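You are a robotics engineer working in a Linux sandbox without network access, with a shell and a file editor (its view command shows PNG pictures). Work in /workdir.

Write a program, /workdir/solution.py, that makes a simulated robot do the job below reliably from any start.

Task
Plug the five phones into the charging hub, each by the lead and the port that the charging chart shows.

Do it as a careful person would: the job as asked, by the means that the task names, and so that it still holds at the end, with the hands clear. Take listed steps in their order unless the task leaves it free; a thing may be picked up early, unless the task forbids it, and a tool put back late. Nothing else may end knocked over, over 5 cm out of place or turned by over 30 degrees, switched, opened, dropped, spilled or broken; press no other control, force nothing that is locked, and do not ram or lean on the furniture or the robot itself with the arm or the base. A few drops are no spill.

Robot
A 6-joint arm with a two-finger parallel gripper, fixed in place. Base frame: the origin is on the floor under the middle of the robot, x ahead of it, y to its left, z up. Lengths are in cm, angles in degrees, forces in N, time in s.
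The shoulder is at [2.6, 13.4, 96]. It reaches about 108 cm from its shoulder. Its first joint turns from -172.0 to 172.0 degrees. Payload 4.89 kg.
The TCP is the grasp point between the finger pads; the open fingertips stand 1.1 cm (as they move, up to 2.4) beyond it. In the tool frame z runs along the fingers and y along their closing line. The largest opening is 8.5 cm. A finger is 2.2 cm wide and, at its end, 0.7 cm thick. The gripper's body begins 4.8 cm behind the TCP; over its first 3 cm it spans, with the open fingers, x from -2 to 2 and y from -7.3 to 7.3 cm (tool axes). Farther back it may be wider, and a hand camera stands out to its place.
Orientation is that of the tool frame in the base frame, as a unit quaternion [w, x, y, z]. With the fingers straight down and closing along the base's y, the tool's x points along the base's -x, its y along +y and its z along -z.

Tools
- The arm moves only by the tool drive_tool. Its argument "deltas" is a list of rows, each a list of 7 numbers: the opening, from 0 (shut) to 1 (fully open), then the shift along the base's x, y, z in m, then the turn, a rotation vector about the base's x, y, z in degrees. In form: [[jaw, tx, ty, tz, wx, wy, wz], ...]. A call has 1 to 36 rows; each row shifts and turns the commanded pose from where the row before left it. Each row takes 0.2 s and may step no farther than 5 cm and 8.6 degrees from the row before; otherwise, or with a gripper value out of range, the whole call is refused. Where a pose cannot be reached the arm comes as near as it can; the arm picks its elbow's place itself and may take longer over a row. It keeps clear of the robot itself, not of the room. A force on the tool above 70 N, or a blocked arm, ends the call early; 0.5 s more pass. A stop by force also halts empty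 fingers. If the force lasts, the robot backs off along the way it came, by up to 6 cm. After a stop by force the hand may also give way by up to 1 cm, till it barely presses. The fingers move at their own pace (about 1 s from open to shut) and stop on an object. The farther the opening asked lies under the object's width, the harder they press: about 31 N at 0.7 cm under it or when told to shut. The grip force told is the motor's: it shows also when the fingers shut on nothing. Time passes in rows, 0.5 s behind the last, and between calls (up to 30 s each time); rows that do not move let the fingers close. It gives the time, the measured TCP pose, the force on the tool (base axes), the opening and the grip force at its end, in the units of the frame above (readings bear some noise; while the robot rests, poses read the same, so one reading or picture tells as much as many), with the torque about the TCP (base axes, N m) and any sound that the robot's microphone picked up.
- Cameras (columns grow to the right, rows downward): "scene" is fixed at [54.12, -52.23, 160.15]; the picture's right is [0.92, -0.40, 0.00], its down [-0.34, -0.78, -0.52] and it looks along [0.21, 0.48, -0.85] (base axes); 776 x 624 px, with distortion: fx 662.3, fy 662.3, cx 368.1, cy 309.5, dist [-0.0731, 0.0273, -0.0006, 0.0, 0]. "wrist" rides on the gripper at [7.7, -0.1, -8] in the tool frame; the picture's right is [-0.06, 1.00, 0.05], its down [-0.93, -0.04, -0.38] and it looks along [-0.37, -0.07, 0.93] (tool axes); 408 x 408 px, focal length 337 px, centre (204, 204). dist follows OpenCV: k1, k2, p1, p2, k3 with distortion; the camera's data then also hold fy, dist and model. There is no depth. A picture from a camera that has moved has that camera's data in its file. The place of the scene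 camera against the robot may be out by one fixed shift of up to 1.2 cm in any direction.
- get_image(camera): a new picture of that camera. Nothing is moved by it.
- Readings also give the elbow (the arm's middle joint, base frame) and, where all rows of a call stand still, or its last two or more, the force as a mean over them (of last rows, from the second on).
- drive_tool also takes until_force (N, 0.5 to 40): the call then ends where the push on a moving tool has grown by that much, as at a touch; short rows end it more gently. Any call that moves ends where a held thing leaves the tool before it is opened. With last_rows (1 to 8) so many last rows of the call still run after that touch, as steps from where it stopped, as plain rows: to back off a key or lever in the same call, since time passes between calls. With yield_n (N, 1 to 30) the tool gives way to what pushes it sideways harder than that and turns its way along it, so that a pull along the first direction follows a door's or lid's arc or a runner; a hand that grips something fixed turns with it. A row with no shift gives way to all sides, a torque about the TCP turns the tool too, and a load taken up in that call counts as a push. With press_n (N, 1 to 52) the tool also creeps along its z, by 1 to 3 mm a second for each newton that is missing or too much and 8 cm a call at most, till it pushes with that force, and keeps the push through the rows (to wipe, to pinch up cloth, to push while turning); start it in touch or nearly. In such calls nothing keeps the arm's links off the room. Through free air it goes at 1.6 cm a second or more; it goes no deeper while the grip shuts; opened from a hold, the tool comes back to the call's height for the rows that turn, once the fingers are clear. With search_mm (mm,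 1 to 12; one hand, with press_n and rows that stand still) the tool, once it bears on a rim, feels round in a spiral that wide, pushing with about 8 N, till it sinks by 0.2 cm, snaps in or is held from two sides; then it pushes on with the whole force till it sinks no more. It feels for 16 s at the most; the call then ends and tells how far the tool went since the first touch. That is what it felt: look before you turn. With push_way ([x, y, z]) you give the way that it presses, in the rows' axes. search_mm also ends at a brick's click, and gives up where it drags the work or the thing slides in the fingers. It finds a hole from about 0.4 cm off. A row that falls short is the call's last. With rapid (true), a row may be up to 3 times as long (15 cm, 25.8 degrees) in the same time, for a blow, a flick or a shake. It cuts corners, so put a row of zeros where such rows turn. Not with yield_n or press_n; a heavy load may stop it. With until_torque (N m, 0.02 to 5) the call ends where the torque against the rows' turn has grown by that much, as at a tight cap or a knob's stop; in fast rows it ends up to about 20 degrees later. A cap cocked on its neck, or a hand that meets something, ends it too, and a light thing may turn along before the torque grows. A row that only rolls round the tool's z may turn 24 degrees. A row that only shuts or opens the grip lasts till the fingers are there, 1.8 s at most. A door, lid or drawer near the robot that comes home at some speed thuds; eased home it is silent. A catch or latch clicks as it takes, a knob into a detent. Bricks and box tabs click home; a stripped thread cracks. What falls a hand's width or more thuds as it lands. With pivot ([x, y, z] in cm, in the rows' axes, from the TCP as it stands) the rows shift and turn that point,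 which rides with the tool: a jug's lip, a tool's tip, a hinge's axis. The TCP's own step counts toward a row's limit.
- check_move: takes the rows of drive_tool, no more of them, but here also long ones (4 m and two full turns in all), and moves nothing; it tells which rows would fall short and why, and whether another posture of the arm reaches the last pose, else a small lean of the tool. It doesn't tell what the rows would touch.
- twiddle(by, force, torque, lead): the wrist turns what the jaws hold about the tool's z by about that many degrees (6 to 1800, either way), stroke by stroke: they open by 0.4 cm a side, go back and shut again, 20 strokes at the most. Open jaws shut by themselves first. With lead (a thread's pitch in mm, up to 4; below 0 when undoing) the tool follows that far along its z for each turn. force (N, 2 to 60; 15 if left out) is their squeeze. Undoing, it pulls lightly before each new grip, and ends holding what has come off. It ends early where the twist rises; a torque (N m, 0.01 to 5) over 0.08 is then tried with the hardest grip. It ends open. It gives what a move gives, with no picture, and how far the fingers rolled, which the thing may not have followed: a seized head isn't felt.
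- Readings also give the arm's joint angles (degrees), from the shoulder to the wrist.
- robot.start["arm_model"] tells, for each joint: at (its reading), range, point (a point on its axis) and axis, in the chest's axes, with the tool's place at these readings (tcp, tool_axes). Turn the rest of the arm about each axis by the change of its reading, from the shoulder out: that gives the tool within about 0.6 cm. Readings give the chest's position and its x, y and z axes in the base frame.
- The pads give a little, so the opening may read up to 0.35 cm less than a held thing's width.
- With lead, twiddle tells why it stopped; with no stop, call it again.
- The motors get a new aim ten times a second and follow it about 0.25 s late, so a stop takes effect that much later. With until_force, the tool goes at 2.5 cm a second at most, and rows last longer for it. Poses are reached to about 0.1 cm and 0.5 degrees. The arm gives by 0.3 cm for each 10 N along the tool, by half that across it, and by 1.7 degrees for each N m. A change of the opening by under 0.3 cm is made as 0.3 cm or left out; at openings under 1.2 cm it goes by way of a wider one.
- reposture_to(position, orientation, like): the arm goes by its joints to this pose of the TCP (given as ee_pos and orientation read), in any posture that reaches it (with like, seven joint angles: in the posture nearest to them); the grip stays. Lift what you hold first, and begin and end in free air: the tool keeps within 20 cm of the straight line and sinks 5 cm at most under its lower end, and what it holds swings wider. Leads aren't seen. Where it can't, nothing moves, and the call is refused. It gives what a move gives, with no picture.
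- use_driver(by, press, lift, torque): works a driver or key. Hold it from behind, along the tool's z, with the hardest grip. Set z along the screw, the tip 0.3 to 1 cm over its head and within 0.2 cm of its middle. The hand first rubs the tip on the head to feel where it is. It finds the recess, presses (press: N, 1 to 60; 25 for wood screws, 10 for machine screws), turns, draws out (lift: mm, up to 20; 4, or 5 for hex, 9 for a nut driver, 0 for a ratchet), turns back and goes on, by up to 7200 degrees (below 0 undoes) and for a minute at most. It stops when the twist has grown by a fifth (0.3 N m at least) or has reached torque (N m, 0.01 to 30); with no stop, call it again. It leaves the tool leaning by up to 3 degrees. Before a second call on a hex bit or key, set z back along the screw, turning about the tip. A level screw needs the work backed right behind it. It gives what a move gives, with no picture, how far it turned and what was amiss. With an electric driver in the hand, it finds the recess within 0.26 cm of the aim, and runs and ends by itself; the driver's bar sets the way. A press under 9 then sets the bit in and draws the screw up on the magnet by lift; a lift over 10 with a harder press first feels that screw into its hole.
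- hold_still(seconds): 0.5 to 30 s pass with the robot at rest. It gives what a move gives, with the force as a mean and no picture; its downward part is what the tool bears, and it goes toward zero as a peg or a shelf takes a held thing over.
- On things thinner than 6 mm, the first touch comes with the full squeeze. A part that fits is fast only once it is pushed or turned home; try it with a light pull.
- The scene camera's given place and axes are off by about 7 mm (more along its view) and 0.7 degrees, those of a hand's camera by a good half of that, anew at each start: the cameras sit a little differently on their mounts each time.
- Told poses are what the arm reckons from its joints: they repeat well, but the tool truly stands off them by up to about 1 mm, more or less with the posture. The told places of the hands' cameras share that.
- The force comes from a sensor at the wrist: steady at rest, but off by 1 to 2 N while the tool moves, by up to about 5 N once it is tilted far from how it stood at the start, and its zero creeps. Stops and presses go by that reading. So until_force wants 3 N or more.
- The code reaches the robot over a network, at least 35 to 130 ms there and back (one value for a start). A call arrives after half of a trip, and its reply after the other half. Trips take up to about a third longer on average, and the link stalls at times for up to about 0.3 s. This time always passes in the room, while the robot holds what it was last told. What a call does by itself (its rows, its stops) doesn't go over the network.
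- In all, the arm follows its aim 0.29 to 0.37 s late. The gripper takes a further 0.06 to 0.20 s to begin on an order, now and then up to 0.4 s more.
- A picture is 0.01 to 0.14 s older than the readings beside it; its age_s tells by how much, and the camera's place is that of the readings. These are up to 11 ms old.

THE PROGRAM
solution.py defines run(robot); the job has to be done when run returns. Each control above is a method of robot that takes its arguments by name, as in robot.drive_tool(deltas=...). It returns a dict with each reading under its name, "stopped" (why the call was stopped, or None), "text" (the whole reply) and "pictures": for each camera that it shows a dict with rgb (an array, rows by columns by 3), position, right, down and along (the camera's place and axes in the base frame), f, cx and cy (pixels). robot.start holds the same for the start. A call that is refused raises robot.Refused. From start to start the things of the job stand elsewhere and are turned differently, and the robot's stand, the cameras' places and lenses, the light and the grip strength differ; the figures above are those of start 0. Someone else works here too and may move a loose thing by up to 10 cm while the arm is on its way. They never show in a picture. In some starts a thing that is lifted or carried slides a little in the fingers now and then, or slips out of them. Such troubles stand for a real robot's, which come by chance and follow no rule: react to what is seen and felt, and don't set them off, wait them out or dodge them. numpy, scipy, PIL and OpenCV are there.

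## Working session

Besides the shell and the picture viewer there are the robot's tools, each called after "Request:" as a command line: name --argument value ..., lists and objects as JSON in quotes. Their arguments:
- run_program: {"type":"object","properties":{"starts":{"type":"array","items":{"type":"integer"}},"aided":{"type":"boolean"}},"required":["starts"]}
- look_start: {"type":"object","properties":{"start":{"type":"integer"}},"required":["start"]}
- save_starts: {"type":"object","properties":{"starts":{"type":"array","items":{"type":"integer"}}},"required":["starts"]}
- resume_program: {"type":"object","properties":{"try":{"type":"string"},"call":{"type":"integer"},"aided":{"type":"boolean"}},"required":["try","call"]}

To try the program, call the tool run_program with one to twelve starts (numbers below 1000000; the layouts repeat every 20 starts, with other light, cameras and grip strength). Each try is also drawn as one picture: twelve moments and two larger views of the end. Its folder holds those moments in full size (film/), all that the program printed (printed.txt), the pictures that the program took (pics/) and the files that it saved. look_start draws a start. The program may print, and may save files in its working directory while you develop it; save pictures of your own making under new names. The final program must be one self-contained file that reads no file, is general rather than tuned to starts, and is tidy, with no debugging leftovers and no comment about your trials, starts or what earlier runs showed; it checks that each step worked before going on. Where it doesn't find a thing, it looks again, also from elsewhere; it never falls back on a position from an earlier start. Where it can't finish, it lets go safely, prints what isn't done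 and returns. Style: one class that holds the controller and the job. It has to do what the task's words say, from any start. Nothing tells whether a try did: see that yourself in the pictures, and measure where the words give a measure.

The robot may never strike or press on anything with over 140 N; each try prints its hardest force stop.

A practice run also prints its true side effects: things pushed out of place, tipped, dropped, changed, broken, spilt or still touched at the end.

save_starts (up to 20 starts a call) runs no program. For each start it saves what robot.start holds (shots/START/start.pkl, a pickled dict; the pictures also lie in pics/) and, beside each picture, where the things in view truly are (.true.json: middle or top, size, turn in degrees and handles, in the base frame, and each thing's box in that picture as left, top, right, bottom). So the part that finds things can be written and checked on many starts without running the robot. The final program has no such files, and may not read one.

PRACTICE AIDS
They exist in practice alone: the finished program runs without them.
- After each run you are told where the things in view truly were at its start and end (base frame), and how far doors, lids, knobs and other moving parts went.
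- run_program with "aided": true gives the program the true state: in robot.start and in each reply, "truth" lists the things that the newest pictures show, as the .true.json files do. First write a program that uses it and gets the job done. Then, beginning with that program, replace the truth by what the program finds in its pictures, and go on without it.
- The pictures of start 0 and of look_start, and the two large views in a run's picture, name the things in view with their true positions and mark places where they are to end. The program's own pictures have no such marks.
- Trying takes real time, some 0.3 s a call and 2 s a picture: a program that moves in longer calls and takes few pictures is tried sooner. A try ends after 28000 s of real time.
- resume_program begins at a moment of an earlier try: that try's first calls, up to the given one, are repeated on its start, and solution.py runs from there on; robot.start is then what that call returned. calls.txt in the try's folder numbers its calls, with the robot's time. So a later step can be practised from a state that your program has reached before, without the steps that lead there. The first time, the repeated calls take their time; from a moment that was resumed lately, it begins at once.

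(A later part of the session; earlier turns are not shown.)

```bash
cd /workdir && cat src/75_handling.py src/90_run.py
```

```text
    # ------------------------------------------------------------ taking a plug

    def weigh_grasp(self, scene, grip, pitch, skew, slack, shallow):
        """A grasp worked out from a grip, with a cost for all that is in its way; None if it has no room."""
        middle, slant = self.unwound(bearing(grip.spot) - 10, grip.spot), np.radians(abs(skew))
        yaw = np.clip(self.unwound(grip.yaw + skew, grip.spot), middle - 168, middle + 168)
        opening = max(grip.width / np.cos(slant) + 2 * FINGER_HALF_WIDTH * np.tan(slant) + slack, 1.25)
        spot = grip.spot + 0.012 * min(scene.tilt, 0) * heading(grip.yaw)
        tips = self.on_table(spot, FINGER_HALF_WIDTH * np.sin(np.radians(pitch)))
        if (shallow and grip.height < 0.7 or self.past_row(tips - 3 * heading(yaw)) > SIDE_ROOM
                or self.room_round(hand_points(tips, (yaw, pitch, 0), opening)) < 0.15):
            return None
        others, lying, hanging = (gap_to(points, tips, yaw, opening)
                                  for points in (scene.others, scene.lying, scene.hanging))
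        top = scene.raised + grip.height
        firm = (grip.firm and not skew and not (shallow and top < 0.85)
                and -6 < pitch - scene.tilt < 37 and pitch < 20 + max(scene.tilt, 0))
        cost = (max(grip.cost, 4 * (not firm)) + 0.05 * pitch + slant + 1.5 * (0.8 - slack) + 0.5 * ramp(others, 0.6, 0)
                + 12 * ramp(others, 0.12, -0.3) + (1.5 if shallow else 4 * (lying < 0.2)) + 1.5 * (hanging < 0.3))
        return Record(tips=tips, turn=np.array([yaw, pitch, 0]), opening=opening, width=grip.width, top=top, firm=firm,
                      shallow=shallow, covered=hanging < 0.3, entry=None, cost=cost)

    def entry_for(self, scene, grasp):
        """Where the shut fingers can go down beside hanging cords to push them off the plug, and the cost."""
        yaw, ways = grasp.turn[0], []
        stiffness = 1 + 5 * ramp(self.depth_of(scene.hanging), 8, 4)
        too_low = scene.hanging[scene.hanging[:, 2] < self.table + scene.skim - 0.2]
        for reach, angle in itertools.product((0, 0.7, 1.4, 2.1, 2.8, 3.5), range(-180, 180, 30)):
            way = heading(yaw + angle)
            if gap_to(scene.hanging, grasp.tips + reach * way, yaw, 0) > 0.45:
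                track = grasp.tips + np.arange(0, reach, 0.35)[:, None, None] * way
                offsets = (scene.hanging - track) @ axes_of((yaw, 0, 0))
                pushed = 0.35 * (np.abs(offsets[..., :2]) < [FINGER_HALF_WIDTH, FINGER_THICKNESS]).all(-1).sum(0)
                cost = (0.15 + 0.3 * (abs(angle) > 100)) * reach + 0.3 * (pushed * stiffness).max(initial=0)
                ways.append((cost, reach, angle))
        for cost, reach, angle in sorted(ways)[:12]:
            entry = grasp.tips + reach * heading(yaw + angle)
            if all(self.room_round(hand_points(tips + scene.skim * UP, grasp.turn, 0)) > 0.15
                   for tips in (entry, (entry + grasp.tips) / 2)):
                return entry, cost + 1.5 * (gap_to(too_low, grasp.tips, yaw, grasp.opening) < 0)
        return None, 7.0

    def choose_grasp(self, scene, grips):
        """The cheapest grasp within reach; those like one that has failed on this plug cost more."""
        @functools.lru_cache(None)
        def reaches_port(pitch):
            return self.reaches(scene.end.home.centre + 2 * UP, (self.yaw, pitch, 0))

        pitches, skews, slacks = (0, 5, 10, 15, 25), (0, -20, 20, -40, 40), (0.8, 0.45)
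        options = itertools.product(grips, pitches, skews, slacks, (False, True))
        grasps, best = list(filter(None, (self.weigh_grasp(scene, *option) for option in options))), None
        for grasp, failed in itertools.product(grasps, scene.end.failed_grasps):
            if np.linalg.norm(grasp.tips - failed.tips) < 1.2:
                grasp.cost += 1 + 2 * (grasp.shallow == failed.shallow)
        for grasp in sorted(grasps, key=lambda grasp: grasp.cost)[:150]:
            if best and best.cost <= grasp.cost:
                break
            if grasp.covered:
                grasp.entry, extra = self.entry_for(scene, grasp)
                grasp.cost += extra
            if ((not best or grasp.cost < best.cost) and (not grasp.firm or reaches_port(grasp.turn[1] - scene.tilt))
                    and self.reaches(grasp.tips + FINGER_REACH * UP, grasp.turn)):
                best = grasp
        return best

    def take(self, grasp, skim):
        """Brings the fingers down round a grip and shuts them; tells whether they got there."""
        to_tcp = FINGER_REACH * axes_of(grasp.turn)[:, 2]
        place, sweeping = grasp.tips + to_tcp, grasp.entry is not None
        entry = grasp.entry + to_tcp if sweeping else place
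        self.travel(entry + 6 * UP, grasp.turn, 0 if sweeping else grasp.opening)
        if not (self.move(entry + (skim + 0.6) * UP, until_force=8) and self.move_exactly(self.aim)):
            return False
        if sweeping:
            if not (self.move(entry + skim * UP, stride=0.3, until_force=6)
                    and self.move(place + skim * UP, stride=0.4, until_force=5)):
                return False
            self.move(opening=grasp.opening)
        self.move(place + (CORD_WIDTH + 0.06) * UP, stride=0.25, until_force=5)
        if self.position[2] > place[2] + max(grasp.top - 0.26, 0.5):
            return False
        if not grasp.shallow:
            self.move(place - 0.4 * UP, stride=0.07, until_force=3.5)
            if abs(self.position[2] - place[2]) < 0.22 and grasp.opening < 2.6:
                self.table += self.position[2] - place[2]
            self.move([*place[:2], self.position[2] + 0.09 * (self.position[2] < place[2] + 0.25)], grasp.turn)
        self.move(opening=0)
        self.move(rest=1)
        return True

    def holds(self, width):
        return max(width - 0.25, 0.1) < self.grip_width < width + 0.16

    def roll_in_hand(self, scene):
        """How far the plug just taken is rolled about its axis, by the slant of its front edge in a picture."""
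        view, (_, width, height) = self.look(), BODIES[scene.end.kind]
        between = self.position + self.hand @ ((scene.plug.centre - self.position) @ self.hand * [1, 0, 1])
        top, axes = self.on_table(between, scene.raised + height + 0.1), axes_of((self.turn[0], scene.tilt, 0))

        def sharpness(roll):
            across = axes @ axes_of((0, 0, roll))[:, 1]
            stripe = sample(view, lattice(top, axes[:, 0], np.arange(0.2, 2.4, 0.04), across, steps(width / 3, 0.03)))
            return (np.diff(stripe.mean(0), axis=0) ** 2).sum()

        return max(range(-50, 51, 2), key=sharpness)

    def let_go(self):
        """Opens the fingers a little and draws them clear."""
        self.move(opening=max(self.grip_width + 0.6, 1.25))
        self.move(self.aim + 2 * axes_of(self.turn * [1, 0, 1])[:, 2], stride=1)
        self.move([*self.aim[:2], max(self.aim[2], self.table + CLEAR_HEIGHT)], self.turn * [1, 1, 0], stride=2.5)

    # ------------------------------------------------------------ laying a lead out

    def resting_course(self, end, parking=False, way=None):
        """The curve along which a lead can lie with its other plug on the clearest table.

        It starts at the end's port and bends to the right (`way` 1) or left, by default towards the other port.
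        For `parking` it starts beside the row and keeps clear of where cords are laid.
        Gives points a centimetre apart, the yaws that lead along them to the start, and a cost.
        """
        plan = self.plan
        own = cv2.dilate(plan.shares[end.lead], disc(0.6 / plan.step)) > 0.35
        taken = (cv2.blur(np.delete(plan.shares, end.lead, 0).max(0), (3, 3)) > 0.3) & ~own
        room, courses = ndimage.distance_transform_edt(~taken) * plan.step, []
        starts, way, least_depth = [end.port], way or np.sign((end.port - end.mate.port) @ self.left), 13
        if parking:
            starts = [self.before_row(self.leftmost + side, depth) for side in (6, 9) for depth in (1, 5, 9)]
            way, least_depth = 1, STRIP_DEPTH - 2
        straights, radii, bends = range(3, 20, 2), range(8, 24, 2), range(60, 121, 10)
        for start, straight, radius, bend in itertools.product(starts, straights, radii, bends):
            yaws = self.yaw + way * np.clip(np.degrees((np.arange(DESCENT[0][0] + 1) - straight) / radius), 0, bend)
            points = self.on_table(start) - np.cumsum(heading(yaws), axis=0)
            gaps = read_plan(plan, room, points, order=0, mode="nearest")
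            beyond = max(0, self.depth_of(points).max() - STRIP_DEPTH, least_depth - self.depth_of(points[-1]),
                         self.side_of(points[-1]) - self.leftmost - 8, self.rightmost - 6 - self.side_of(points[-1]))
            crowding = 3 * ramp(gaps[-9:], 5, 0).mean() + 2 * ramp(gaps[-22:], 2.5, 0).mean()
            crowding += 3 * parking * ramp(gaps[4:10], 4, 0).mean()
            courses.append(Record(points=points, yaws=yaws, cost=crowding + 2 * beyond + 3 / radius))
        return min(courses, key=lambda course: course.cost)

    def back_out(self, scene, grasp):
        """Slides the plug just taken backwards, if a cord hangs across its nose and would be lifted with it."""
        (length, width, _), axes = BODIES[scene.end.kind], axes_of((scene.plug.turn[0], 0, 0))
        along, aside, _ = ((scene.hanging - grasp.tips) @ axes).T
        nose = (scene.plug.centre - grasp.tips) @ axes[:, 0] + length / 2 + TIPS[scene.end.kind][0]
        near = (along > -0.5) & (along < nose + 0.5) & (np.abs(aside) < width / 2 + 1)
        swept_back = grasp.entry is not None and (grasp.entry - grasp.tips) @ axes[:, 0] > 0.5
        if near.any() and aside[near].min() < width / 2 and aside[near].max() > -width / 2 and not swept_back:
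            self.move(self.aim - min(nose + 1 - along[near].min(), 3.5) * axes[:, 0], stride=0.4, until_force=5)

    def draw_out(self, end, width):
        """Lifts the held lead till it hangs free of all others; brings it down again if it snags.

        The plug is tipped nose up early, so that cords lying across its own slide off.
        """
        start, turn, forces, most_pull = self.aim, self.turn, [], 0.9 + 0.3 * end.tries
        over = self.on_table(start + np.clip(self.depth_of(start) - 6, 0, 5) * self.ahead)
        self.move(self.on_table(start, CARRY_HEIGHT), stride=1.5)
        steep = next((pitch for pitch in (68, 55, 40) if self.reaches(over + 15 * UP, (self.yaw, pitch, 0))), 25)
        self.glide([(over + 15 * UP, (self.yaw, steep, 0))])
        heights = [15, 16.5, 18, 20, 22, 24, 26, 28, 31, 35, 41, 49, DESCENT[0][1] + FINGER_REACH]
        if end.tangled:
            heights[10:] = [height for height in range(38, 90, 3) if self.reaches(over + height * UP, self.turn)]
        for height in heights:
            risen = self.move(over + height * UP, stride=1.5, rest=3)
            forces.append(self.force)
            if not (risen and self.holds(width)) or np.linalg.norm(self.force - np.median(forces, axis=0)) > most_pull:
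                self.move(over + 15 * UP, stride=1.5)
                self.move(self.on_table(start, 15), turn)
                return False
        return True

    def lay_out(self, course, width):
        """Lowers the hanging lead along a course, so that its free plug comes to lie flat at the far end."""
        stops = []
        for at in range(DESCENT[0][0], 3, -3):
            place = course.points[at] + (np.interp(at, *np.transpose(DESCENT[::-1])) + 2) * UP
            upright = stops and not any(stops[-1][1][1:])
            stops.append((place, [course.yaws[at], 0, 0] if upright else self.leaning(place, course.yaws[at])))
        self.glide(stops[:1])
        self.glide(stops[1:])
        return self.holds(width)

    # ------------------------------------------------------------ plugging in

    def seat_for(self, scene, roll):
        """The hand's pose that sets the plug just taken in its port; None if there is no room for it."""
        size, lying = BODIES[scene.end.kind], axes_of((turn_of(self.hand)[0], scene.tilt, 0)) @ axes_of((0, 0, roll))
        height = max(size[2] / 2 + scene.raised, np.abs(lying[2]) @ size / 2)
        held = (self.on_table(scene.plug.centre, height) - self.position) @ self.hand * [1, 0, 1]
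        hand = axes_of(scene.end.home.turn) @ lying.T @ self.hand
        place, turn = scene.end.home.centre - hand @ held, turn_of(hand)
        fingers = hand_points(place - FINGER_REACH * hand[:, 2] - 0.35 * self.ahead, turn, self.grip_width + 0.3)
        wrist = place + 25 * hand[:, 2]
        return (place, turn) if self.room_round(fingers) > 0 and self.past_row(wrist) < SIDE_ROOM else None

    def press(self, place, turn, force):
        """Pushes towards a place with up to a force, and eases off again."""
        if self.move(place, turn, stride=0.2, until_force=force):
            self.move(self.position)

    def push_home(self, end, seat, turn):
        """Feels for the port with the held plug's tip and pushes it in; tells whether it snapped home."""
        width, mouth = self.grip_width, seat - TIPS[end.kind][0] * self.ahead
        self.snapped = False
        for aside, rise in PROBES:
            shift = aside * self.left + rise * UP
            self.move_exactly(mouth + shift - (0.4 + end.slid) * self.ahead, turn)
            self.move(seat + shift + 0.3 * self.ahead, stride=0.1, until_force=7)
            end.slid = 0
            for push, entered in ((PUSHES[end.kind], 0.05), (40, 0.3)):
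                if not self.snapped and (self.position - mouth) @ self.ahead > entered:
                    self.press(seat + shift + (0.5 + push / 30) * self.ahead, turn, push)
            if self.snapped:
                return True
            gripped_short = (self.position - seat) @ self.ahead > 0.15
            self.move(mouth + shift - 0.5 * self.ahead, turn, stride=0.5)
            if gripped_short or not self.holds(width):
                break
        return False

    def plug_in(self, end, seat, turn):
        """Takes the plug in the fingers to its port and seats it."""
        width = self.grip_width
        above = self.on_table(seat - (TIPS[end.kind][0] + 0.7 + end.slid) * self.ahead, CARRY_HEIGHT)
        if end.mate.seated:
            self.move(self.on_table(self.aim, CARRY_HEIGHT), stride=1.5)
        self.glide([(above - 7 * self.ahead, turn)] * end.mate.seated + [(above, turn)])
        if not self.holds(width):
            return False
        self.move([*above[:2], seat[2]], turn, until_force=8)
        return self.position[2] < seat[2] + 0.3 and self.push_home(end, seat, turn)

    def carry_off(self, end):
        """Takes the held plug well out in front of the row, to another spot at each try."""
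        if self.aim[2] > self.table + 5:
            self.move(self.aim - max(0, 5 - self.depth_of(self.aim)) * self.ahead, stride=1.5)
        self.move(self.on_table(self.aim, CARRY_HEIGHT), stride=1.5)
        spot, yaw = self.aim + (self.depth_of(self.aim) - 14) * self.ahead, self.turn[0]
        if end.mate.seated:
            course, (short, veer) = self.resting_course(end.mate), ((6, 0), (4, 40), (10, -40))[(end.tries - 1) % 3]
            spot, yaw = course.points[-short], course.yaws[-short] + 180 + veer
        self.glide([(self.on_table(spot, CARRY_HEIGHT), (self.unwound(yaw, spot), 0, 0))])

    def put_down(self):
        """Lowers what the fingers hold to the table and lets go."""
        if self.grip_width > 0.1:
            self.move(self.on_table(self.aim, FINGER_REACH + 2.5), until_force=8)
            self.move(self.on_table(self.aim, FINGER_REACH + 0.2), stride=0.25, until_force=4)
        self.let_go()

    def topple(self, way):
        """Tips over the plug just put down, if it stands on its side, with the side of the shut fingers."""
        over = self.on_table(self.aim, FINGER_REACH + 1.0)
        self.travel(over - 2.7 * way + 3 * UP, self.turn, 0)
        if self.move(over - 2.7 * way, stride=0.3, until_force=4):
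            self.move(over + 0.8 * way, stride=0.2, until_force=4)
        self.let_go()

    def swing_over(self, scene):
        """Takes a rolled plug from the front and lays its cord to the other side of the port that it comes from.

        A cord bent against its set twists its plug; bent the other way it lets the plug lie flat.
        """
        grips = [changed(grip, yaw=grip.yaw + 180, firm=False, cost=4 + grip.cost) for grip in grips_on(scene.plug)]
        grasp, fixed = self.choose_grasp(scene, grips), scene.end.mate
        if not (grasp and self.take(grasp, scene.skim) and self.grip_width > 0.1):
            self.let_go()
            return
        way = np.sign((scene.plug.centre - fixed.port) @ self.left)
        course = self.resting_course(fixed, way=way)
        self.move(self.on_table(self.aim, CARRY_HEIGHT), stride=1.5)
        self.glide([(self.before_row(self.side_of(fixed.port), 30, 22), (self.yaw, 0, 0)),
                    (self.on_table(course.points[-6], CARRY_HEIGHT), (course.yaws[-6], 0, 0))])
        self.put_down()
        self.topple(way * heading(self.turn[0] + 90))

    # ------------------------------------------------------------ checking

    def find_port_again(self, end):
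        """Measures a port anew, in case its phone has slid forward or it has been shifted."""
        views = [self.look_at(end.port + side * self.left, 21, 52, lean=20) for side in (-5, 0, 5)]
        for forward in (0, 2, 4):
            for port in find_ports(views, end.kind, end.port - forward * self.ahead, self.left, 1.5, 1.0):
                end.slid = max(0, (end.port - port) @ self.ahead)
                shift = port + end.slid * self.ahead - end.port
                if np.linalg.norm(shift) > 0.25:
                    end.home.centre, end.port = end.home.centre + shift, end.port + shift
                return

    def sighted(self, end, views, spot):
        """The end's plug as the views show it near a spot in front of its port, or None."""
        def in_line(plug):
            aside = np.linalg.norm(np.cross(spot - plug.centre, self.ahead))
            return aside < 1 and abs(wrap(plug.turn[0] - self.yaw)) < 25

        views = [view for view in views if abs(self.side_of(view.position) - self.side_of(spot)) < 9]
        guesses = [end.home] + spot_plugs(plan_of(views, spot, 7, 4), end.lead, end.kind)
        fits = [self.fitted(views, guess) for guess in guesses if in_line(guess)]
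        plug = max(fits, key=lambda fit: fit.support, default=None)
        return plug if plug and plug.support > 0.35 and in_line(plug) else None

    def tipped_out(self, end):
        """The end's plug if it has come down on the table in a phone that leans on its stand, else None."""
        spot = self.on_table(end.home.centre - 11 * self.ahead, 0.9)
        plug = self.sighted(end, [self.look_for_leads(spot + side * self.left, 23) for side in (-6, 0, 6)], spot)
        return plug if plug and end.kind == "phone" and plug.centre[2] > self.table + 0.7 else None

    def press_in(self, end):
        """Takes hold of a plug that sits in its port and pushes it home, and with it a phone that has slid out."""
        _, width, height = BODIES[end.kind]
        out, _, sunk = (end.home.centre - end.plug.centre) @ axes_of(end.home.turn)
        level = end.home.centre - out * self.ahead
        centre, slope = (end.plug.centre, np.degrees(np.arctan2(sunk, out + 1.2))) if sunk > 2 else (level, 0)
        pitch = next((pitch for pitch in (0, 7) if self.reaches(end.home.centre + 2 * UP, (self.yaw, pitch, 0))), 15)
        turn, sloped = (self.yaw, pitch, 0), (self.yaw, pitch + slope, 0)
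        to_tcp = [-0.3, 0, FINGER_REACH - height / 2 + 0.01 * slope]
        place = centre + axes_of(sloped) @ to_tcp
        self.travel(place + 3 * axes_of(sloped)[:, 2], sloped, width + 0.7)
        if self.move(place, stride=0.3, until_force=4):
            self.move(opening=0)
            if self.holds(width) and self.move(level + axes_of(turn) @ to_tcp, turn, stride=0.3):
                self.press(self.aim + (out + 1.3) * self.ahead, turn, PUSHES[end.kind] + 4)
        self.let_go()

    def check_ports(self):
        """Looks at each plug that was seated and mends what it can; tells whether nothing was amiss."""
        seated = [end for end in self.ends if end.seated]
        stops = [side for side in np.linspace(self.rightmost - 3.5, self.leftmost + 3.5, 10)
                 if any(abs(side - self.side_of(end.port)) < 7.5 for end in seated)]
        views = [self.look_for_leads(self.before_row(side, 3), 25) for side in stops]
        for end in seated:
            end.plug = self.sighted(end, views, end.home.centre - 2 * self.ahead) or self.tipped_out(end)
        outs = [end.plug and (end.home.centre - end.plug.centre) @ self.ahead for end in seated]
        popped, self.popped = self.popped, False
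        allowed = min(0.25, max(outs, default=0)) if popped and None not in outs else 0.25
        for end, out in zip(seated, outs):
            end.checked = out is not None and out < allowed
            if out is None and popped:
                end.seated = False
                self.find_port_again(end)
            elif out is not None and out >= allowed:
                self.press_in(end)
        return not popped and all(end.checked for end in seated)

    # ------------------------------------------------------------ the job

    def handicap(self, end):
        """What speaks against beginning a lead by this end.

        That is failed tries, little room, laid cords across its neck, and a loose phone for the cord to tug at later.
        """
        crossed = any(read_plan(self.plan, self.plan.shares[other.lead], end.plug.cord).max() > 0.5
                      for other in self.ends if other.seated)
        return 1.2 * end.tries + self.resting_course(end).cost + 2.5 * crossed + 2 * (end.kind == "phone")

    def choose_end(self, first):
        """The scene and grasp for the better one of a lead's loose plugs."""
        best, least = (None, None), np.inf
        for end in sorted((end for end in (first, first.mate) if end.plug and not end.seated), key=self.handicap):
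            if least < self.handicap(end) + 0.5:
                break
            scene = self.inspect(end)
            grasp = scene and self.choose_grasp(scene, grips_on(scene.plug))
            if not grasp:
                end.tries += 1
            elif grasp.cost + self.handicap(end) < least:
                best, least = (scene, grasp), grasp.cost + self.handicap(end)
        return best

    def attend(self, end, in_the_way):
        """One attempt at a lead: a plug ends in its port, or the lead lies where it is easier to take."""
        scene, grasp = self.choose_end(end)
        if not grasp:
            return
        end = scene.end
        end.tries += 1
        taken, width, roll = self.take(grasp, scene.skim), self.grip_width, 0
        if not (taken and (self.holds(grasp.width) or 0.5 < width < 2.1)):
            end.failed_grasps.append(grasp)
            self.let_go()
            return
        self.last_taken, end.plug, end.mate.plug = [end, end.mate], None, None
        if grasp.width == BODIES[end.kind][1] and width < grasp.width - 0.2:
            roll = 90
        elif grasp.width == BODIES[end.kind][1] and width > grasp.width + 0.04:
            roll = self.roll_in_hand(scene)
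        pluggable = grasp.firm and not in_the_way and abs(roll) < (42 if end.tries % 2 else 13)
        seat = pluggable and self.seat_for(scene, roll * (abs(roll) > 4))
        if end.mate.seated and abs(roll) > 12 and not seat:
            self.let_go()
            self.swing_over(scene)
            return
        self.back_out(scene, grasp)
        if end.mate.seated or self.draw_out(end, width) and self.lay_out(self.resting_course(end, in_the_way), width):
            end.tangled = end.mate.tangled = False
            if seat and self.plug_in(end, *seat):
                end.seated = True
                self.let_go()
                return
            if not in_the_way:
                self.carry_off(end)
        self.put_down()
        if seat:
            self.find_port_again(end)

    def work(self):
        self.learn_job()
        misses = checks = 0
        while misses < 4 and checks < 4:
            if all(end.seated for end in self.ends):
                checks += 1
                if self.check_ports():
                    return
            elif self.popped:
                self.check_ports()
            else:
                self.survey(shift=(0, 6, -6, 12)[misses])
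                end, in_the_way = first_to_plug(self.ends, self.depth_of)
                misses = 0 if end else misses + 1
                if end:
                    self.attend(end, in_the_way)

    def withdraw(self):
        """Lets go of what the fingers still hold and takes the hand well clear of the leads."""
        if self.ends:
            if self.opening == 0:
                self.put_down()
            self.travel(self.before_row(0, 22, 28), (self.yaw, 0, 0), FULL_OPENING)

    def report(self):
        if not self.ends:
            print("Not done: no phone is plugged in.")
        for end in self.ends:
            lead = f"the lead for port {end.lead + 1}"
            if not end.seated:
                print(f"Not done: {lead} is not plugged into the {end.kind}.")
            elif not end.checked:
                print(f"Not sure: {lead} snapped into the {end.kind}, but was not seen in place.")


def run(robot):
    job = ChargingJob(robot)
    for stage in (job.work, job.withdraw):
        try:
            stage()
        except Exception as trouble:        # whatever went wrong, the hand still has to let go
            print(f"Stopped: {trouble}")
    job.report()
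```

```bash
cd /workdir && cat src/40_clutter.py src/50_motion.py
```

```text
# ---------------------------------------------------------------- cords and room for the fingers

def cord_points(views, leads, plugs, middle):
    """Points on the middle lines of the cords that lie or hang round a spot of the table."""
    heights, step = np.arange(CORD_WIDTH / 2, 5.5, 0.15), 0.125
    grid = lattice(middle, heading(0), steps(7.5, step), heading(90), steps(7.5, step))
    points = grid + heights[:, None, None, None] * UP
    pixels = [project(view, points).astype(np.float32).reshape(-1, len(grid), 2) for view in views]
    low, found = (heights < 0.9)[:, None, None], []

    def lift(image, where):
        return cv2.remap(image.astype(np.float32), where, None, cv2.INTER_LINEAR).reshape(points.shape[:3])

    covered = [lift(plug_mask(view, plugs, 0.05), where) > 0.5 for view, where in zip(views, pixels)]
    for lead, colour in enumerate(leads):
        own = [plug for plug in plugs if plug.lead == lead]
        least, total, count = 1.0, 0.0, 0
        for view, where, behind_plug in zip(views, pixels, covered):
            free = view.open & ~plug_mask(view, own, 0.1)
            share = ramp(view.shares[lead], 0.5, 0.9) if tone_of(colour) == "dark" else view.shares[lead]
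            blur = 0.13 * view.focal[0] / np.linalg.norm(view.position - middle)
            seen = lift(cv2.GaussianBlur(share * free, (0, 0), blur), where)
            known = (lift(free, where) > 0.5) & ~(behind_plug & low)
            least, total, count = np.minimum(least, np.where(known, seen, 1)), total + seen * known, count + known
        strength = np.where((least > 0.25) & (count >= 2), total / (count + 0.3), 0)
        ridge = strength > np.maximum(0.3, 0.95 * ndimage.maximum_filter(strength, (13, 5, 5)))
        labels, _ = ndimage.label(ndimage.maximum_filter(ridge, 5))
        long = [label for label, (_, rows, columns) in enumerate(ndimage.find_objects(labels), 1)
                if np.hypot(rows.stop - rows.start - 4, columns.stop - columns.start - 4) * step > 1.6]
        found += [points[ridge & (labels == label)] for label in long]
    return np.vstack([np.zeros((0, 3))] + [cord for cord in found
                                           if all(outside_plug(plug, cord).max() > 0.6 for plug in plugs)])


def hand_points(tips, turn, opening):
    """Points on the outer edges of the fingers and their links, for a place of the fingertips' middle."""
    edges = np.concatenate([np.linspace(low, high, 6) for edge in FINGER_EDGES for low, high in zip(edge, edge[1:])])
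    edges = edges + [0, opening / 2, 0]
    return tips + np.concatenate([edges * [x, y, 1] for x in (-1, 1) for y in (-1, 1)]) @ axes_of(turn).T


def gap_to(points, tips, yaw, opening):
    """How far, seen from above, the nearest point keeps off the fingertips and the space between them."""
    offsets = points - tips
    return np.maximum(np.abs(offsets @ heading(yaw)) - FINGER_HALF_WIDTH,
                      np.abs(offsets @ heading(yaw + 90)) - opening / 2 - FINGER_THICKNESS).min(initial=9.0)


def grips_on(plug):
    """Where the fingers can take a plug; only a `firm` grip lets them push it home."""
    body = BODIES[plug.kind]
    past_body = body[0] / 2 + FINGER_HALF_WIDTH + 0.15
    places = [(shift, body, cost) for shift, cost in ((-0.2, 0), (-0.55, 0.3), (0, 0.4), (-0.9, 0.8), (-1.25, 1.6),
                                                      (-1.7, 4), (0.6, 4), (1.1, 4), (1.6, 4.1))]
    places += [(-past_body, SLEEVE, 4.3), (past_body, TIPS[plug.kind], 4.6)]
    grips = [Record(spot=plug.centre + shift * heading(plug.turn[0]), yaw=plug.turn[0], width=size[1], height=size[2],
                    cost=cost, firm=cost < 4) for shift, size, cost in places]
    return grips + [Record(spot=plug.cord[at], yaw=bearing(plug.cord[at - 2] - plug.cord[at + 2]), width=CORD_WIDTH,
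                           height=CORD_WIDTH, cost=4.2 + 0.01 * at ** 2, firm=False) for at in (3, 6, 9, 12, 15)]


def likely_course(one, other):
    """Roughly where a cord will run between its two plugs."""
    ends = [plug.centre - 2 * heading(plug.turn[0]) for plug in (one, other)]
    along = np.linspace(0, 1, 40)[:, None]
    for bulge in np.arange(3, 34, 1.5):
        pulls = [end - bulge * heading(plug.turn[0]) for end, plug in zip(ends, (one, other))]
        course = ((1 - along) ** 3 * ends[0] + 3 * along * (1 - along) ** 2 * pulls[0]
                  + 3 * along ** 2 * (1 - along) * pulls[1] + along ** 3 * ends[1])
        if np.linalg.norm(np.diff(course, axis=0), axis=1).sum() > CORD_LENGTH:
            break
    return course


def first_to_plug(ends, depth_of):
    """An end of the lead to attend to next, and whether that lead is only to be moved out of the way.

    The leads are plugged in the order in which cords once laid cover the loose plugs least.
    One that is tangled with a lead just begun is pulled off it while that still has a free end.
    """
    loose = [end for end in ends if end.plug and not end.seated and end.tries < MOST_TRIES]
    begun = [end for end in loose if end.mate.seated]
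    tangled = [end for end in loose if end.tangled and end.tries + end.mate.tries < 4 and not end.mate.seated]
    if begun and tangled:
        return tangled[0], True
    if begun or not loose:
        return min(begun, key=lambda end: end.tries, default=None), False
    centres = np.array([end.plug.centre for end in loose])
    necks = centres - 3.5 * heading([end.plug.turn[0] for end in loose])
    leads, laid = np.array([end.lead for end in loose]), sorted({end.lead for end in ends if end.seated})
    courses = np.array([likely_course(end.home, end.mate.home) for end in ends if end.kind == "hub"])
    gaps = np.linalg.norm((courses[:, :, None, None] - [centres, necks])[..., :2], axis=4).min((1, 2))
    covers = ramp(gaps, 7, 2) * (1 + 3 * ramp(depth_of(centres), 9, 3))

    def buried(lead, cords):
        return (gaps[cords][:, leads == lead] < 3.5).any(0).all()

    def trouble(order):
        total = 0.0
        for place, lead in enumerate(order):
            cords = laid + list(order[:place])
            cover = covers[cords][:, leads == lead].sum(0)
            total += min(cover.min() + 0.4 * cover.mean(), 2) + (3 + 0.3 * place) * buried(lead, cords)
            total -= 0.2 * place * max(0, sum(end.tries for end in loose if end.lead == lead) - 3)
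        return total

    first, *later = min(itertools.permutations(set(leads)), key=trouble)
    for end in loose:
        if (end.lead in later and end.tries + end.mate.tries < 3 and buried(end.lead, laid + [first])
                and gaps[first, leads == end.lead].min() < 3.5):
            return end, True
    return next(end for end in loose if end.lead == first), False


# ---------------------------------------------------------------- the controller and the job

class ChargingJob:
    def __init__(self, robot):
        self.robot = robot
        self.reading = robot.start
        self.aim, self.turn = self.position, turn_of(self.hand)
        self.opening = FULL_OPENING
        self.snapped = self.popped = False
        self.mount_error = np.zeros(6)
        self.eye = self.as_seen_from_hand(self.make_view(robot.start["pictures"]["wrist"]))
        self.origin = self.ahead = self.left = self.yaw = self.table = None
        self.rightmost = self.leftmost = self.plan = None
        self.leads, self.ends, self.last_taken = [], [], []

    # ------------------------------------------------------------ moving

    @property
    def position(self):
        return np.array(self.reading["ee_pos"], float)

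    @property
    def hand(self):
        """The measured axes of the hand: ahead, left and up."""
        w, x, y, z = self.reading["orientation"]
        return Rotation.from_quat([x, y, z, w]).as_matrix() @ FINGERS_DOWN

    @property
    def grip_width(self):
        return self.reading["grip_width"]

    @property
    def force(self):
        return np.array(self.reading.get("mean force", self.reading["ft_force"]), float)

    def poses_to(self, place, turn, stride, swing=8.0):
        """Poses in even steps from the commanded one to another, with turns that never wrap round."""
        count = np.ceil(max(1, np.linalg.norm(place - self.aim) / stride, np.abs(turn - self.turn).sum() / swing))
        return np.linspace([*self.aim, *self.turn], [*place, *turn], int(count) + 1)

    def rows_through(self, poses):
        return [[self.opening / FULL_OPENING, *((after[:3] - before[:3]) / 100).tolist(),
                 *Rotation.from_matrix(axes_of(after[3:]) @ axes_of(before[3:]).T).as_rotvec(degrees=True).tolist()]
                for before, after in zip(poses, poses[1:])]

    def drive(self, poses, **limits):
        """Drives through poses, one a row; tells whether nothing stopped or hindered the arm."""
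        rows, place, turn = self.rows_through(poses), poses[-1][:3], poses[-1][3:]
        for first in range(0, len(rows), 36):
            self.reading = self.robot.drive_tool(deltas=rows[first:first + 36], **limits)
            self.snapped |= "snap" in str(self.reading.get("heard"))
            self.popped |= "pop" in str(self.reading.get("heard"))
            if self.reading["stopped"]:
                break
        give = 0.04 * np.linalg.norm(self.force)
        twist = wrap(turn_of(self.hand) - turn)
        arrived = (not self.reading["stopped"] and np.linalg.norm(self.position - place) < 0.4 + give
                   and np.abs(twist).max() < 1.5 + 2 * give)
        self.aim, self.turn = (place, turn) if arrived else (self.position, self.measured_turn())
        return arrived

    def move(self, place=None, turn=None, opening=None, stride=4.5, rest=0, **limits):
        """Drives straight to a pose, and rests there for some rows."""
        place = self.aim if place is None else np.array(place, float)
        turn = self.turn if turn is None else np.array(turn, float)
        if opening is not None:
            self.opening = float(np.clip(opening, 0, FULL_OPENING))
        poses = self.poses_to(place, turn, stride)
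        return self.drive([*poses] + [poses[-1]] * rest, **limits)

    def glide(self, stops):
        """Drives through (place, turn) pairs in one sweep, so smoothly that a hanging lead doesn't swing."""
        poses = np.array([[*self.aim, *self.turn]] + [[*place, *turn] for place, turn in stops])
        legs = np.diff(poses, axis=0)
        way = np.cumsum([0, *np.maximum(np.linalg.norm(legs[:, :3], axis=1), np.abs(legs[:, 3:]).sum(1) / 1.8) + 1e-6])
        count = int(np.ceil(max(min(way[-1] / 2.2, 29), way[-1] / 4.6)))
        pace = np.convolve(np.ones(count), np.ones(7))
        marks = np.cumsum([0, *pace, 0]) / pace.sum() * way[-1]
        return self.drive(np.stack([np.interp(marks, way, column) for column in poses.T], 1))

    def measured_turn(self):
        turn = turn_of(self.hand)
        turn[0] = self.unwound(turn[0], self.position)
        return turn

    @staticmethod
    def unwound(yaw, place):
        """The same yaw, counted from the middle of the last joint's range at that place."""
        middle = bearing(place) - 10
        return middle + wrap(yaw - middle)

    def move_exactly(self, place, turn=None, stride=2.0):
        """Moves through free air and takes out what the arm misses its aim by."""
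        if not self.move(place, turn, stride=stride, rest=1):
            return False
        place, turn = self.aim, self.turn
        for _ in range(3):
            miss, twist = place - self.position, wrap(turn - turn_of(self.hand))
            if np.abs(miss).max() < 0.035 and np.abs(twist).max() < 0.5:
                break
            if not self.move(place + 0.8 * miss, turn + 0.8 * twist, rest=1):
                return False
            self.aim, self.turn = place, turn
        return True

    def reaches(self, place, turn):
        """Whether the arm gets to a pose with a little to spare, both outwards and inwards."""
        spare = 1.5 * heading(bearing(place))
        poses = [*self.poses_to(place + spare, np.array(turn, float), 100.0, 45.0), np.r_[place - spare, turn]]
        try:
            return "would fall short" not in self.robot.check_move(deltas=self.rows_through(poses))
        except self.robot.Refused:
            return False

    def leaning(self, place, yaw):
        """The hand's turn at a high place: upright, or leaning back as far as the arm's reach calls for."""
        outward = heading(bearing(place) - yaw)[:2]
        return [yaw, *next((lean for lean in (0, 15, 30) if self.reaches(place, [yaw, *lean * outward])), 45) * outward]

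    def travel(self, place, turn, opening=None):
        """Goes to a pose by way of a height that clears the hub and the leads."""
        safe = self.table + CLEAR_HEIGHT
        if self.aim[2] < safe - 0.5:
            self.move([*self.aim[:2], safe])
        if place[2] < safe - 0.5:
            self.move([*place[:2], safe], turn, opening)
        return self.move(place, turn, opening, rest=2)

    # ------------------------------------------------------------ looking

    def make_view(self, picture):
        rgb = np.asarray(picture["rgb"], np.float32)
        focal = np.array([picture["f"], picture.get("fy", picture["f"])], float)
        centre = np.array([picture["cx"], picture["cy"]], float)
        if picture.get("dist") is not None:
            lens = np.array([[focal[0], 0, centre[0]], [0, focal[1], centre[1]], [0, 0, 1]])
            rgb = cv2.undistort(rgb, lens, np.array(picture["dist"], float))
        axes = np.array([picture["right"], picture["down"], picture["along"]], float)
        return remounted(Record(rgb=rgb, focal=focal, centre=centre, axes=axes, clear=None,
                                position=np.array(picture["position"], float)), self.mount_error)

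    def as_seen_from_hand(self, view):
        """The view with its camera's place and axes told in the hand's frame."""
        return changed(view, position=(view.position - self.position) @ self.hand, axes=view.axes @ self.hand)

    def look(self):
        """A picture from the hand camera, with a mask of where the fingers leave it clear."""
        view = self.make_view(self.robot.get_image(camera="wrist")["pictures"]["wrist"])
        clear = np.zeros(view.rgb.shape[:2], np.uint8)
        clear[2:-2, 2:-2] = 1
        half = self.grip_width / 2
        tip = FINGER_REACH - 1.25 * (2 * half / FULL_OPENING) ** 3
        for side in (-1, 1):
            for box in ([(-1.2, 1.2), (half - 0.1, half + 0.9), (-tip - 0.1, 3)],
                        [(-1.2, 1.2), (half, half + 1.7), (0.7 - tip, 3)],
                        [(-2, 2), (half, 7.5), (3.2 - tip, 5)]):
                corners = project(self.eye, np.array(list(itertools.product(*box))) * [1, side, 1])
                cv2.fillConvexPoly(clear, cv2.convexHull(corners.astype(np.int32)), 0)
        view.clear = clear > 0
        return view

    def look_at(self, target, distance, tilt, yaw=0.0, roll=0.0, lean=None):
        """Looks at a point along a line `tilt` from the vertical, or flatter if out of reach.

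        The point shows `lean` from the fingers' direction, by default in the picture's middle.
        """
        if lean is None:
            lean = np.degrees(np.arctan2(self.eye.axes[2, 0], -self.eye.axes[2, 2]))
        sight = np.array([np.sin(np.radians(lean)), self.eye.axes[2, 1], -np.cos(np.radians(lean))])
        for flatter in range(0, 42, 6):
            turn = (self.yaw + yaw, tilt + flatter - lean, roll)
            place = target - axes_of(turn) @ (self.eye.position + distance * sight)
            if self.reaches(place, turn):
                break
        self.travel(place, turn, FULL_OPENING)
        return self.look()
```

```bash
cd /workdir && cat dev/tail.py dev/b2.py dev/mkresume.py dev/ed.py dev/odd.sh; cat build.sh; ls runs | tail -30
```

```text
import pickle, time, traceback
np.set_printoptions(precision=2, suppress=True, linewidth=200)
NAMES=['red','green','grey','black','orange']
def pname(e): return ('wide ' if e.kind=='hub' else 'small ')+NAMES[e.lead]+' plug'
def pack(v): return Record(**{**{k:x for k,x in vars(v).items() if k in ('focal','centre','axes','position')}, 'clear':np.packbits(v.clear) if v.clear is not None else None, 'png': cv2.imencode('.png',v.rgb.astype(np.uint8))[1]})
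LOG=open('log.txt','w')
def P(*a): print(*a,file=LOG,flush=True)
LIMIT=2000; SNAP=False; SCAN=0
class Spy:
    def __init__(s,r): s.r=r; s.start=r.start; s.Refused=r.Refused; s.truth={}; s.n=0; s.moves=[]
    def get_image(s,**k):
        s.n+=1; x=s.r.get_image(**k); s.seen={t['name']:t for t in x.get('truth',[])}; s.truth.update(s.seen); return x
    def check_move(s,**k): s.n+=1; return s.r.check_move(**k)
    def drive_tool(s,**k):
        s.n+=1; x=s.r.drive_tool(**k); s.moves.append((s.n,{a:b for a,b in k.items() if a!='deltas'},np.sum(k['deltas'],0)[1:4]*100,{a:x.get(a) for a in ('time','ee_pos','ft_force','mean force','wrist_torque','grip_width','grip_force','heard','stopped')})); return x
class Dev(ChargingJob):
    log=[]; tag='station'; step=0; events=[]; cur=None; verbose=None; before={}; expect=None; scans=0
    def look(self):
        v=super().look(); p=pack(v); p.truth=self.robot.seen; p.tcp=self.position; p.hand=self.hand; p.width=self.reading['grip_width']; self.log.append((self.tag,p)); return v
    def learn_job(self):
        super().learn_job(); P('t',self.reading['time'],'origin',self.origin,'yaw %.2f'%self.yaw,'sides',[round(self.side_of(e.port)) for e in self.ends])
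    def survey(self,*a,**k):
        self.step+=1; self.tag=f'survey{self.step}'; r=super().survey(*a,**k)
        for e in self.ends:
            t=self.robot.truth.get(pname(e))
            if not e.seated and (e.plug is None or t and np.linalg.norm(e.plug.centre-t['centre'])>.8): P('  SURVEY?',self.step,pname(e),e.plug and (e.plug.centre,round(e.plug.score,2)),t and (t['centre'],t['tilt'],t['foot_top_z']))
        for k,t in self.before.items():
            u=self.robot.truth[k]; d=np.linalg.norm(np.subtract(u['centre'],t['centre']))
            if d>(0.25 if t['centre'][2]>self.table+3 else 3): P('  !!DISTURBED' if t['centre'][2]>self.table+3 else '  moved',k,round(d,1),u['tilt'])
        self.before={}
        if self.expect:
            e,c=self.expect; t=self.robot.truth.get(pname(e)); self.expect=None
            if t: P('  laid cost %.1f bend %d'%(c.cost,c.yaws[-1]-self.yaw),'side %.0f depth %.0f'%(self.side_of(c.points[-1]),self.depth_of(c.points[-1])),'off',((t['centre']-c.points[-1])@axes_of((c.yaws[-1],0,0))).round(1),'yaw',round(wrap(t['yaw']-90-c.yaws[-1])),t['tilt'],'h %.1f'%np.ptp(t['foot_top_z']))
        return r
    def attend(self,end,park):
        if self.reading['time']>LIMIT: raise RuntimeError('dev time limit')
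        self.sub=0; P(f'#{self.step} t={self.reading["time"]:.0f} call={self.robot.n}',NAMES[end.lead],'PARK' if park else ''); n=sum(e.seated for e in self.ends)
        self.before={k:t for k,t in self.robot.truth.items() if 'plug' in k and NAMES[end.lead] not in k}; self.expect=None
        super().attend(end,park)
        if sum(e.seated for e in self.ends)==n: P('  NOT SEATED')
    def inspect(self,end):
        self.sub+=1; st=self.step*10+self.sub; self.tag=f'close{st}'; self.ev=Record(step=st,name=pname(end),seated=[e.seated for e in self.ends],plugs=[e.plug for e in self.ends],table=self.table,scene=None,grasp=None); self.events.append(self.ev)
        r=super().inspect(end); P(' ',st,pname(end),'side %.1f depth %.1f yaw %.0f'%(self.side_of(end.plug.centre),self.depth_of(end.plug.centre),end.plug.turn[0]),'' if r else '!!UNSEEN','!!TWIN' if r and r.end is not end else '')
        if r: r.st=st
        return r
    def choose_grasp(self,scene,*a):
        g=super().choose_grasp(scene,*a); p=scene.plug; t=self.robot.truth.get(pname(scene.end)); self.ev.scene=Record(**{k:v for k,v in vars(scene).items() if k!='end'}); self.ev.grasp=g
        P('  fit z %.2f'%(p.centre[2]-self.table),p.turn.round(),'sup %.2f sw %.2f'%(p.support,p.swell),t and (p.centre-t['centre'],round(wrap(p.turn[0]-t['yaw']-90)),t['tilt']),'|',g and 'shift %.2f skew %d pitch %d open %.2f cost %.1f %s'%((g.tips-p.centre)@heading(p.turn[0]),wrap(g.turn[0]-p.turn[0]),g.turn[1],g.opening,g.cost,' '.join(k for k,x in (('SHALLOW',g.shallow),('LOOSE',not g.firm),('SWEEP',g.entry is not None)) if x)))
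        return g
    def choose_end(self,end):
        s,g=super().choose_end(end)
        if s: self.cur=s.end; self.tag=f'hand{s.st}'
        return s,g
    def take(self,g,*a):
        t=self.table; r=super().take(g,*a); self.look(); P('  take',pname(self.cur),r,'w',self.reading['grip_width'],'F',self.reading['grip_force'],'tips %.2f dtable %.2f'%(self.position[2]-2.4-self.table,self.table-t)); return r
    def seat_for(self,scene,roll):
        r=super().seat_for(scene,roll)
        if roll or abs(scene.tilt)>2 or scene.raised>.1 or not r: P('  !!SEAT roll',roll,'tilt %.0f raised %.2f'%(scene.tilt,scene.raised),r and r[1])
        return r
    def topple(self,way):
        self.look(); t=self.robot.seen.get(pname(self.cur)); P('  !!SWUNG h',t and np.ptp(t['foot_top_z']).round(1)); super().topple(way)
    def snap(self,name):
        x=self.robot.get_image(camera='scene'); cv2.imwrite(f'sc{self.step}{name}.jpg',np.asarray(x['pictures']['scene']['rgb'])[...,::-1]); t=self.robot.seen.get(pname(self.cur.mate)); return t and ((t['centre']-self.position).round(1),t['tilt'])
    def back_out(self,*a):
        p=self.aim; super().back_out(*a); d=np.linalg.norm(self.aim-p)
        if d>0.01: P('  !!BACK %.1f'%d)
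    def draw_out(self,*a):
        n=len(self.robot.moves); r=super().draw_out(*a); f=np.array([m[3]['mean force'] for m in self.robot.moves[n+2:] if m[3]['mean force'] is not None]); P('  draw' if r else '  !!draw',round(self.turn[1]),np.array([np.linalg.norm(f[i]-np.median(f[:i+1],axis=0)) for i in range(1,len(f))]).round(1),SNAP and self.snap('a')); return r
    def lay_out(self,c,w):
        r=super().lay_out(c,w); self.expect=(self.cur.mate,c); SNAP and self.snap('b'); return r
    def intruth(self,tag):
        self.look(); t=self.robot.seen.get(pname(self.cur))
        if t: P('  !! ' if abs(t['tilt']-90)>6 else '   ',tag,t['yaw'],(t['centre']-self.position)@self.hand,t['tilt'],'to home',(t['centre']-self.cur.home.centre)@axes_of((self.yaw,0,0)))
    def push_home(self,end,seat,*a,**k):
        self.intruth('held'); self.scans+=1
        if self.scans<=SCAN:
            turn=a[0]; mouth=seat-TIPS[end.kind][0]*self.ahead; self.move(mouth-0.7*self.ahead,turn,until_force=8); self.snapped=False
            for name,ax in (('z',UP),('y',self.left)):
                out=[]
                for d in (-.25,-.2,-.15,-.1,-.05,0,.05,.1,.15,.2,.25):
                    self.move_exactly(mouth+d*ax-.3*self.ahead,turn); self.move(seat+d*ax,stride=.05,until_force=3.5); out.append('%.2f'%((self.position-mouth)@self.ahead))
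                    if self.snapped: P('  scan snapped',name,*out); return True
                    self.move(mouth+d*ax-.3*self.ahead,turn,stride=.5)
                P('  scan',name,*out)
        self.verbose=seat; r=super().push_home(end,seat,*a,**k); self.verbose=None; self.intruth('after'); return r
    def move(self,*a,**k):
        r=super().move(*a,**k); x=self.reading; lim={a:b for a,b in k.items() if a in ('until_force','press_n','search_mm')}
        if self.verbose is not None and lim: P('     ',*lim.values(),(self.position-self.verbose)@axes_of((self.yaw,0,0)),x['ft_force'],x.get('heard'),'w',x['grip_width'])
        elif (not r and lim.get('until_force',9)!=3.5) or x.get('heard'): P('  MOVE',r,self.robot.n,x['ee_pos'],x['ft_force'],x.get('heard'),(x['stopped'] or '')[11:75])
        return r
    def check_ports(self):
        self.tag=f'check{self.step}'; self.outs=[]; r=super().check_ports(); P('  CHECK' if r else '  !!CHECK',*self.outs); return r
    def press_in(self,end): P('  !!PRESS_IN',pname(end),end.plug.centre,end.plug.turn); super().press_in(end)
    def sighted(self,end,views,spot):
        p=super().sighted(end,views,spot); r=p and (end.home.centre-p.centre)@self.ahead; t=self.robot.truth.get(pname(end)); self.outs.append('%s%d %s/%s'%(end.kind[0],end.lead,'None' if r is None else '%.2f'%r,t and '%.2f'%((end.home.centre-t['centre'])@self.ahead))); return p
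    def find_port_again(self,end):
        t=self.tag; self.tag='port'; p=end.port; super().find_port_again(end); self.tag=t; P('  port moved',end.port-p)
def run(robot):
    j=Dev(Spy(robot))
    try: j.work(); j.withdraw()
    except Exception: P(traceback.format_exc()); print('EXC')
    print('seated',sum(e.seated for e in j.ends),'steps',len(j.events))
    pickle.dump(dict(log=j.log,events=j.events,origin=j.origin,yaw=j.yaw,ends=j.ends,leads=j.leads,table=j.table,eye=pack(j.eye),moves=j.robot.moves),open('data.pkl','wb'))
def body(j):
    t=j.robot.start['time']; n=sum(e.seated for e in j.ends)
    if t<400:
        for e in j.ends[6:8]: e.tangled=True
    for k in range(5):
        j.survey(); e,p=first_to_plug(j.ends,j.depth_of)
        if not e or t<400 and not p or sum(e.seated for e in j.ends)>n: break
        j.attend(e,p)
# usage: mkresume.py body.py run:step ...   -> dev/tail_r.py
from lib import *
import base64,re
S={}
for a in sys.argv[2:]:
    r,st=a.split(':'); D=load(r); st=int(st)
    call=int(re.search(rf'^#{st} t=\d+ call=(\d+)',open(f'/workdir/runs/{r}/log.txt').read(),re.M)[1])
    ev=next(e for e in D.events if e.step//10==st)
    t=float(open(f'/workdir/runs/{r}/calls.txt').read().splitlines()[call-1].split()[1])
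    S[t]=dict(origin=D.origin,yaw=D.yaw,table=ev.table,leads=D.leads,eye=(D.eye.position,D.eye.axes),ends=[(e.lead,e.kind,e.port,s) for e,s in zip(D.ends,ev.seated)])
    print(r,'call',call)
tail=open('/workdir/dev/tail.py').read()
tail=tail[:tail.index('def run(')]
tail+=f'STATES=pickle.loads(__import__("base64").b64decode({base64.b64encode(pickle.dumps(S))!r}))\n'+'''
class Res(Dev):
    S=None
    def make_view(self,p):
        v=super().make_view(p)
        if self.S: v.position=self.position+self.hand@self.eye.position; v.axes=self.eye.axes@self.hand.T
        return v
    def find_station(self):
        S=self.S=STATES[min(STATES,key=lambda t:abs(t-self.robot.start['time']))]
        self.set_front(S['origin'],heading(S['yaw']+90)); self.table=S['table']; self.eye.position,self.eye.axes=S['eye']; self.turn=self.measured_turn()
        return [e[2] for e in S['ends'][::2]],[e[2] for e in S['ends'][1::2]],None
    def read_chart(self,c): return self.S['leads'],range(5)
    def learn_job(self):
        if self.ends: return
        super().learn_job()
        for e,s in zip(self.ends,self.S['ends']): e.seated=s[3]
def run(robot):
    j=Res(Spy(robot))
    try: j.learn_job(); body(j)
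    except Exception: P(traceback.format_exc()); print('EXC')
    pickle.dump(dict(log=j.log,events=j.events,origin=j.origin,yaw=j.yaw,ends=j.ends,leads=j.leads,table=j.table,eye=pack(j.eye),moves=j.robot.moves),open('data.pkl','wb'))
'''+open(sys.argv[1]).read()
open('/workdir/dev/tail_r.py','w').write(tail)
import re,glob
def put(code):
    """replace the def with the same name (same indentation) in src/"""
    code=code.strip('\n')+'\n'
    ind,name=re.match(r'(?: *@\w+\n)?( *)def (\w+)',code).groups()
    for f in sorted(glob.glob('/workdir/src/*.py')):
        s=open(f).read()
        m=re.search(rf'^(?:{ind}@\w+\n)?{ind}def {name}\(.*?\n(?=\n*(?:^ {{0,{len(ind)}}}\S|\Z))',s,re.S|re.M)
        if m: open(f,'w').write(s[:m.start()]+code+s[m.end():]); return
    raise SystemExit('not found '+name)
def drop(name,ind=''):
    for f in sorted(glob.glob('/workdir/src/*.py')):
        s=open(f).read()
        m=re.search(rf'\n+^(?:{ind}@\w+\n)?{ind}def {name}\(.*?\n(?=\n*(?:^ {{0,{len(ind)}}}\S|\Z))',s,re.S|re.M)
        if m: open(f,'w').write(s[:m.start()]+'\n'+s[m.end():]); return
    raise SystemExit('not found '+name)
def sub(a,b):
    hits=[f for f in glob.glob('/workdir/src/*.py') for _ in range(open(f).read().count(a))]
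    if len(hits)!=1: raise SystemExit(f'{len(hits)} hits for {a!r}')
    s=open(hits[0]).read(); open(hits[0],'w').write(s.replace(a,b))
for r in "$@"; do echo == $r; grep -E '^#|!!|NOT|moved|LOOSE|SWEEP|SHALLOW|MOVE|SURVEY\?.*None|Trace|Error' runs/$r/log.txt | grep -v 'SEAT roll 0 tilt -\?[0-9] ' | grep -v 'port moved \[0. 0. 0.\]' | sed 's/array//g; s/np.float..//g; s/  */ /g; s/(([^|]*|//' | cut -c1-170 | awk '/^#/{if(h&&n==0) printf "%s; ", h; h=$1" "$4" "$5; H=$0; n=0; next} {if(n==0) print "\n"H; n++; print}'; echo; done
#!/bin/bash
# usage: build.sh [dev tail file]
cd /workdir; cat src/*.py $1 > solution.py; python3 -m py_compile solution.py; wc -l solution.py
038_start4003
038_start4017
038_start6000
038_start6001
038_start6005
038_start6006
038_start6009
038_start6010
038_start6011
038_start6013
038_start6015
038_start6016
039_start4003
040_start7002
040_start7003
040_start7004
040_start7007
040_start7008
040_start7010
040_start7012
040_start7014
040_start7017
040_start7018
040_start7019
040_start7023
041_start7023
042_start7023
043_start7003
044_start4012
045_start4014
```

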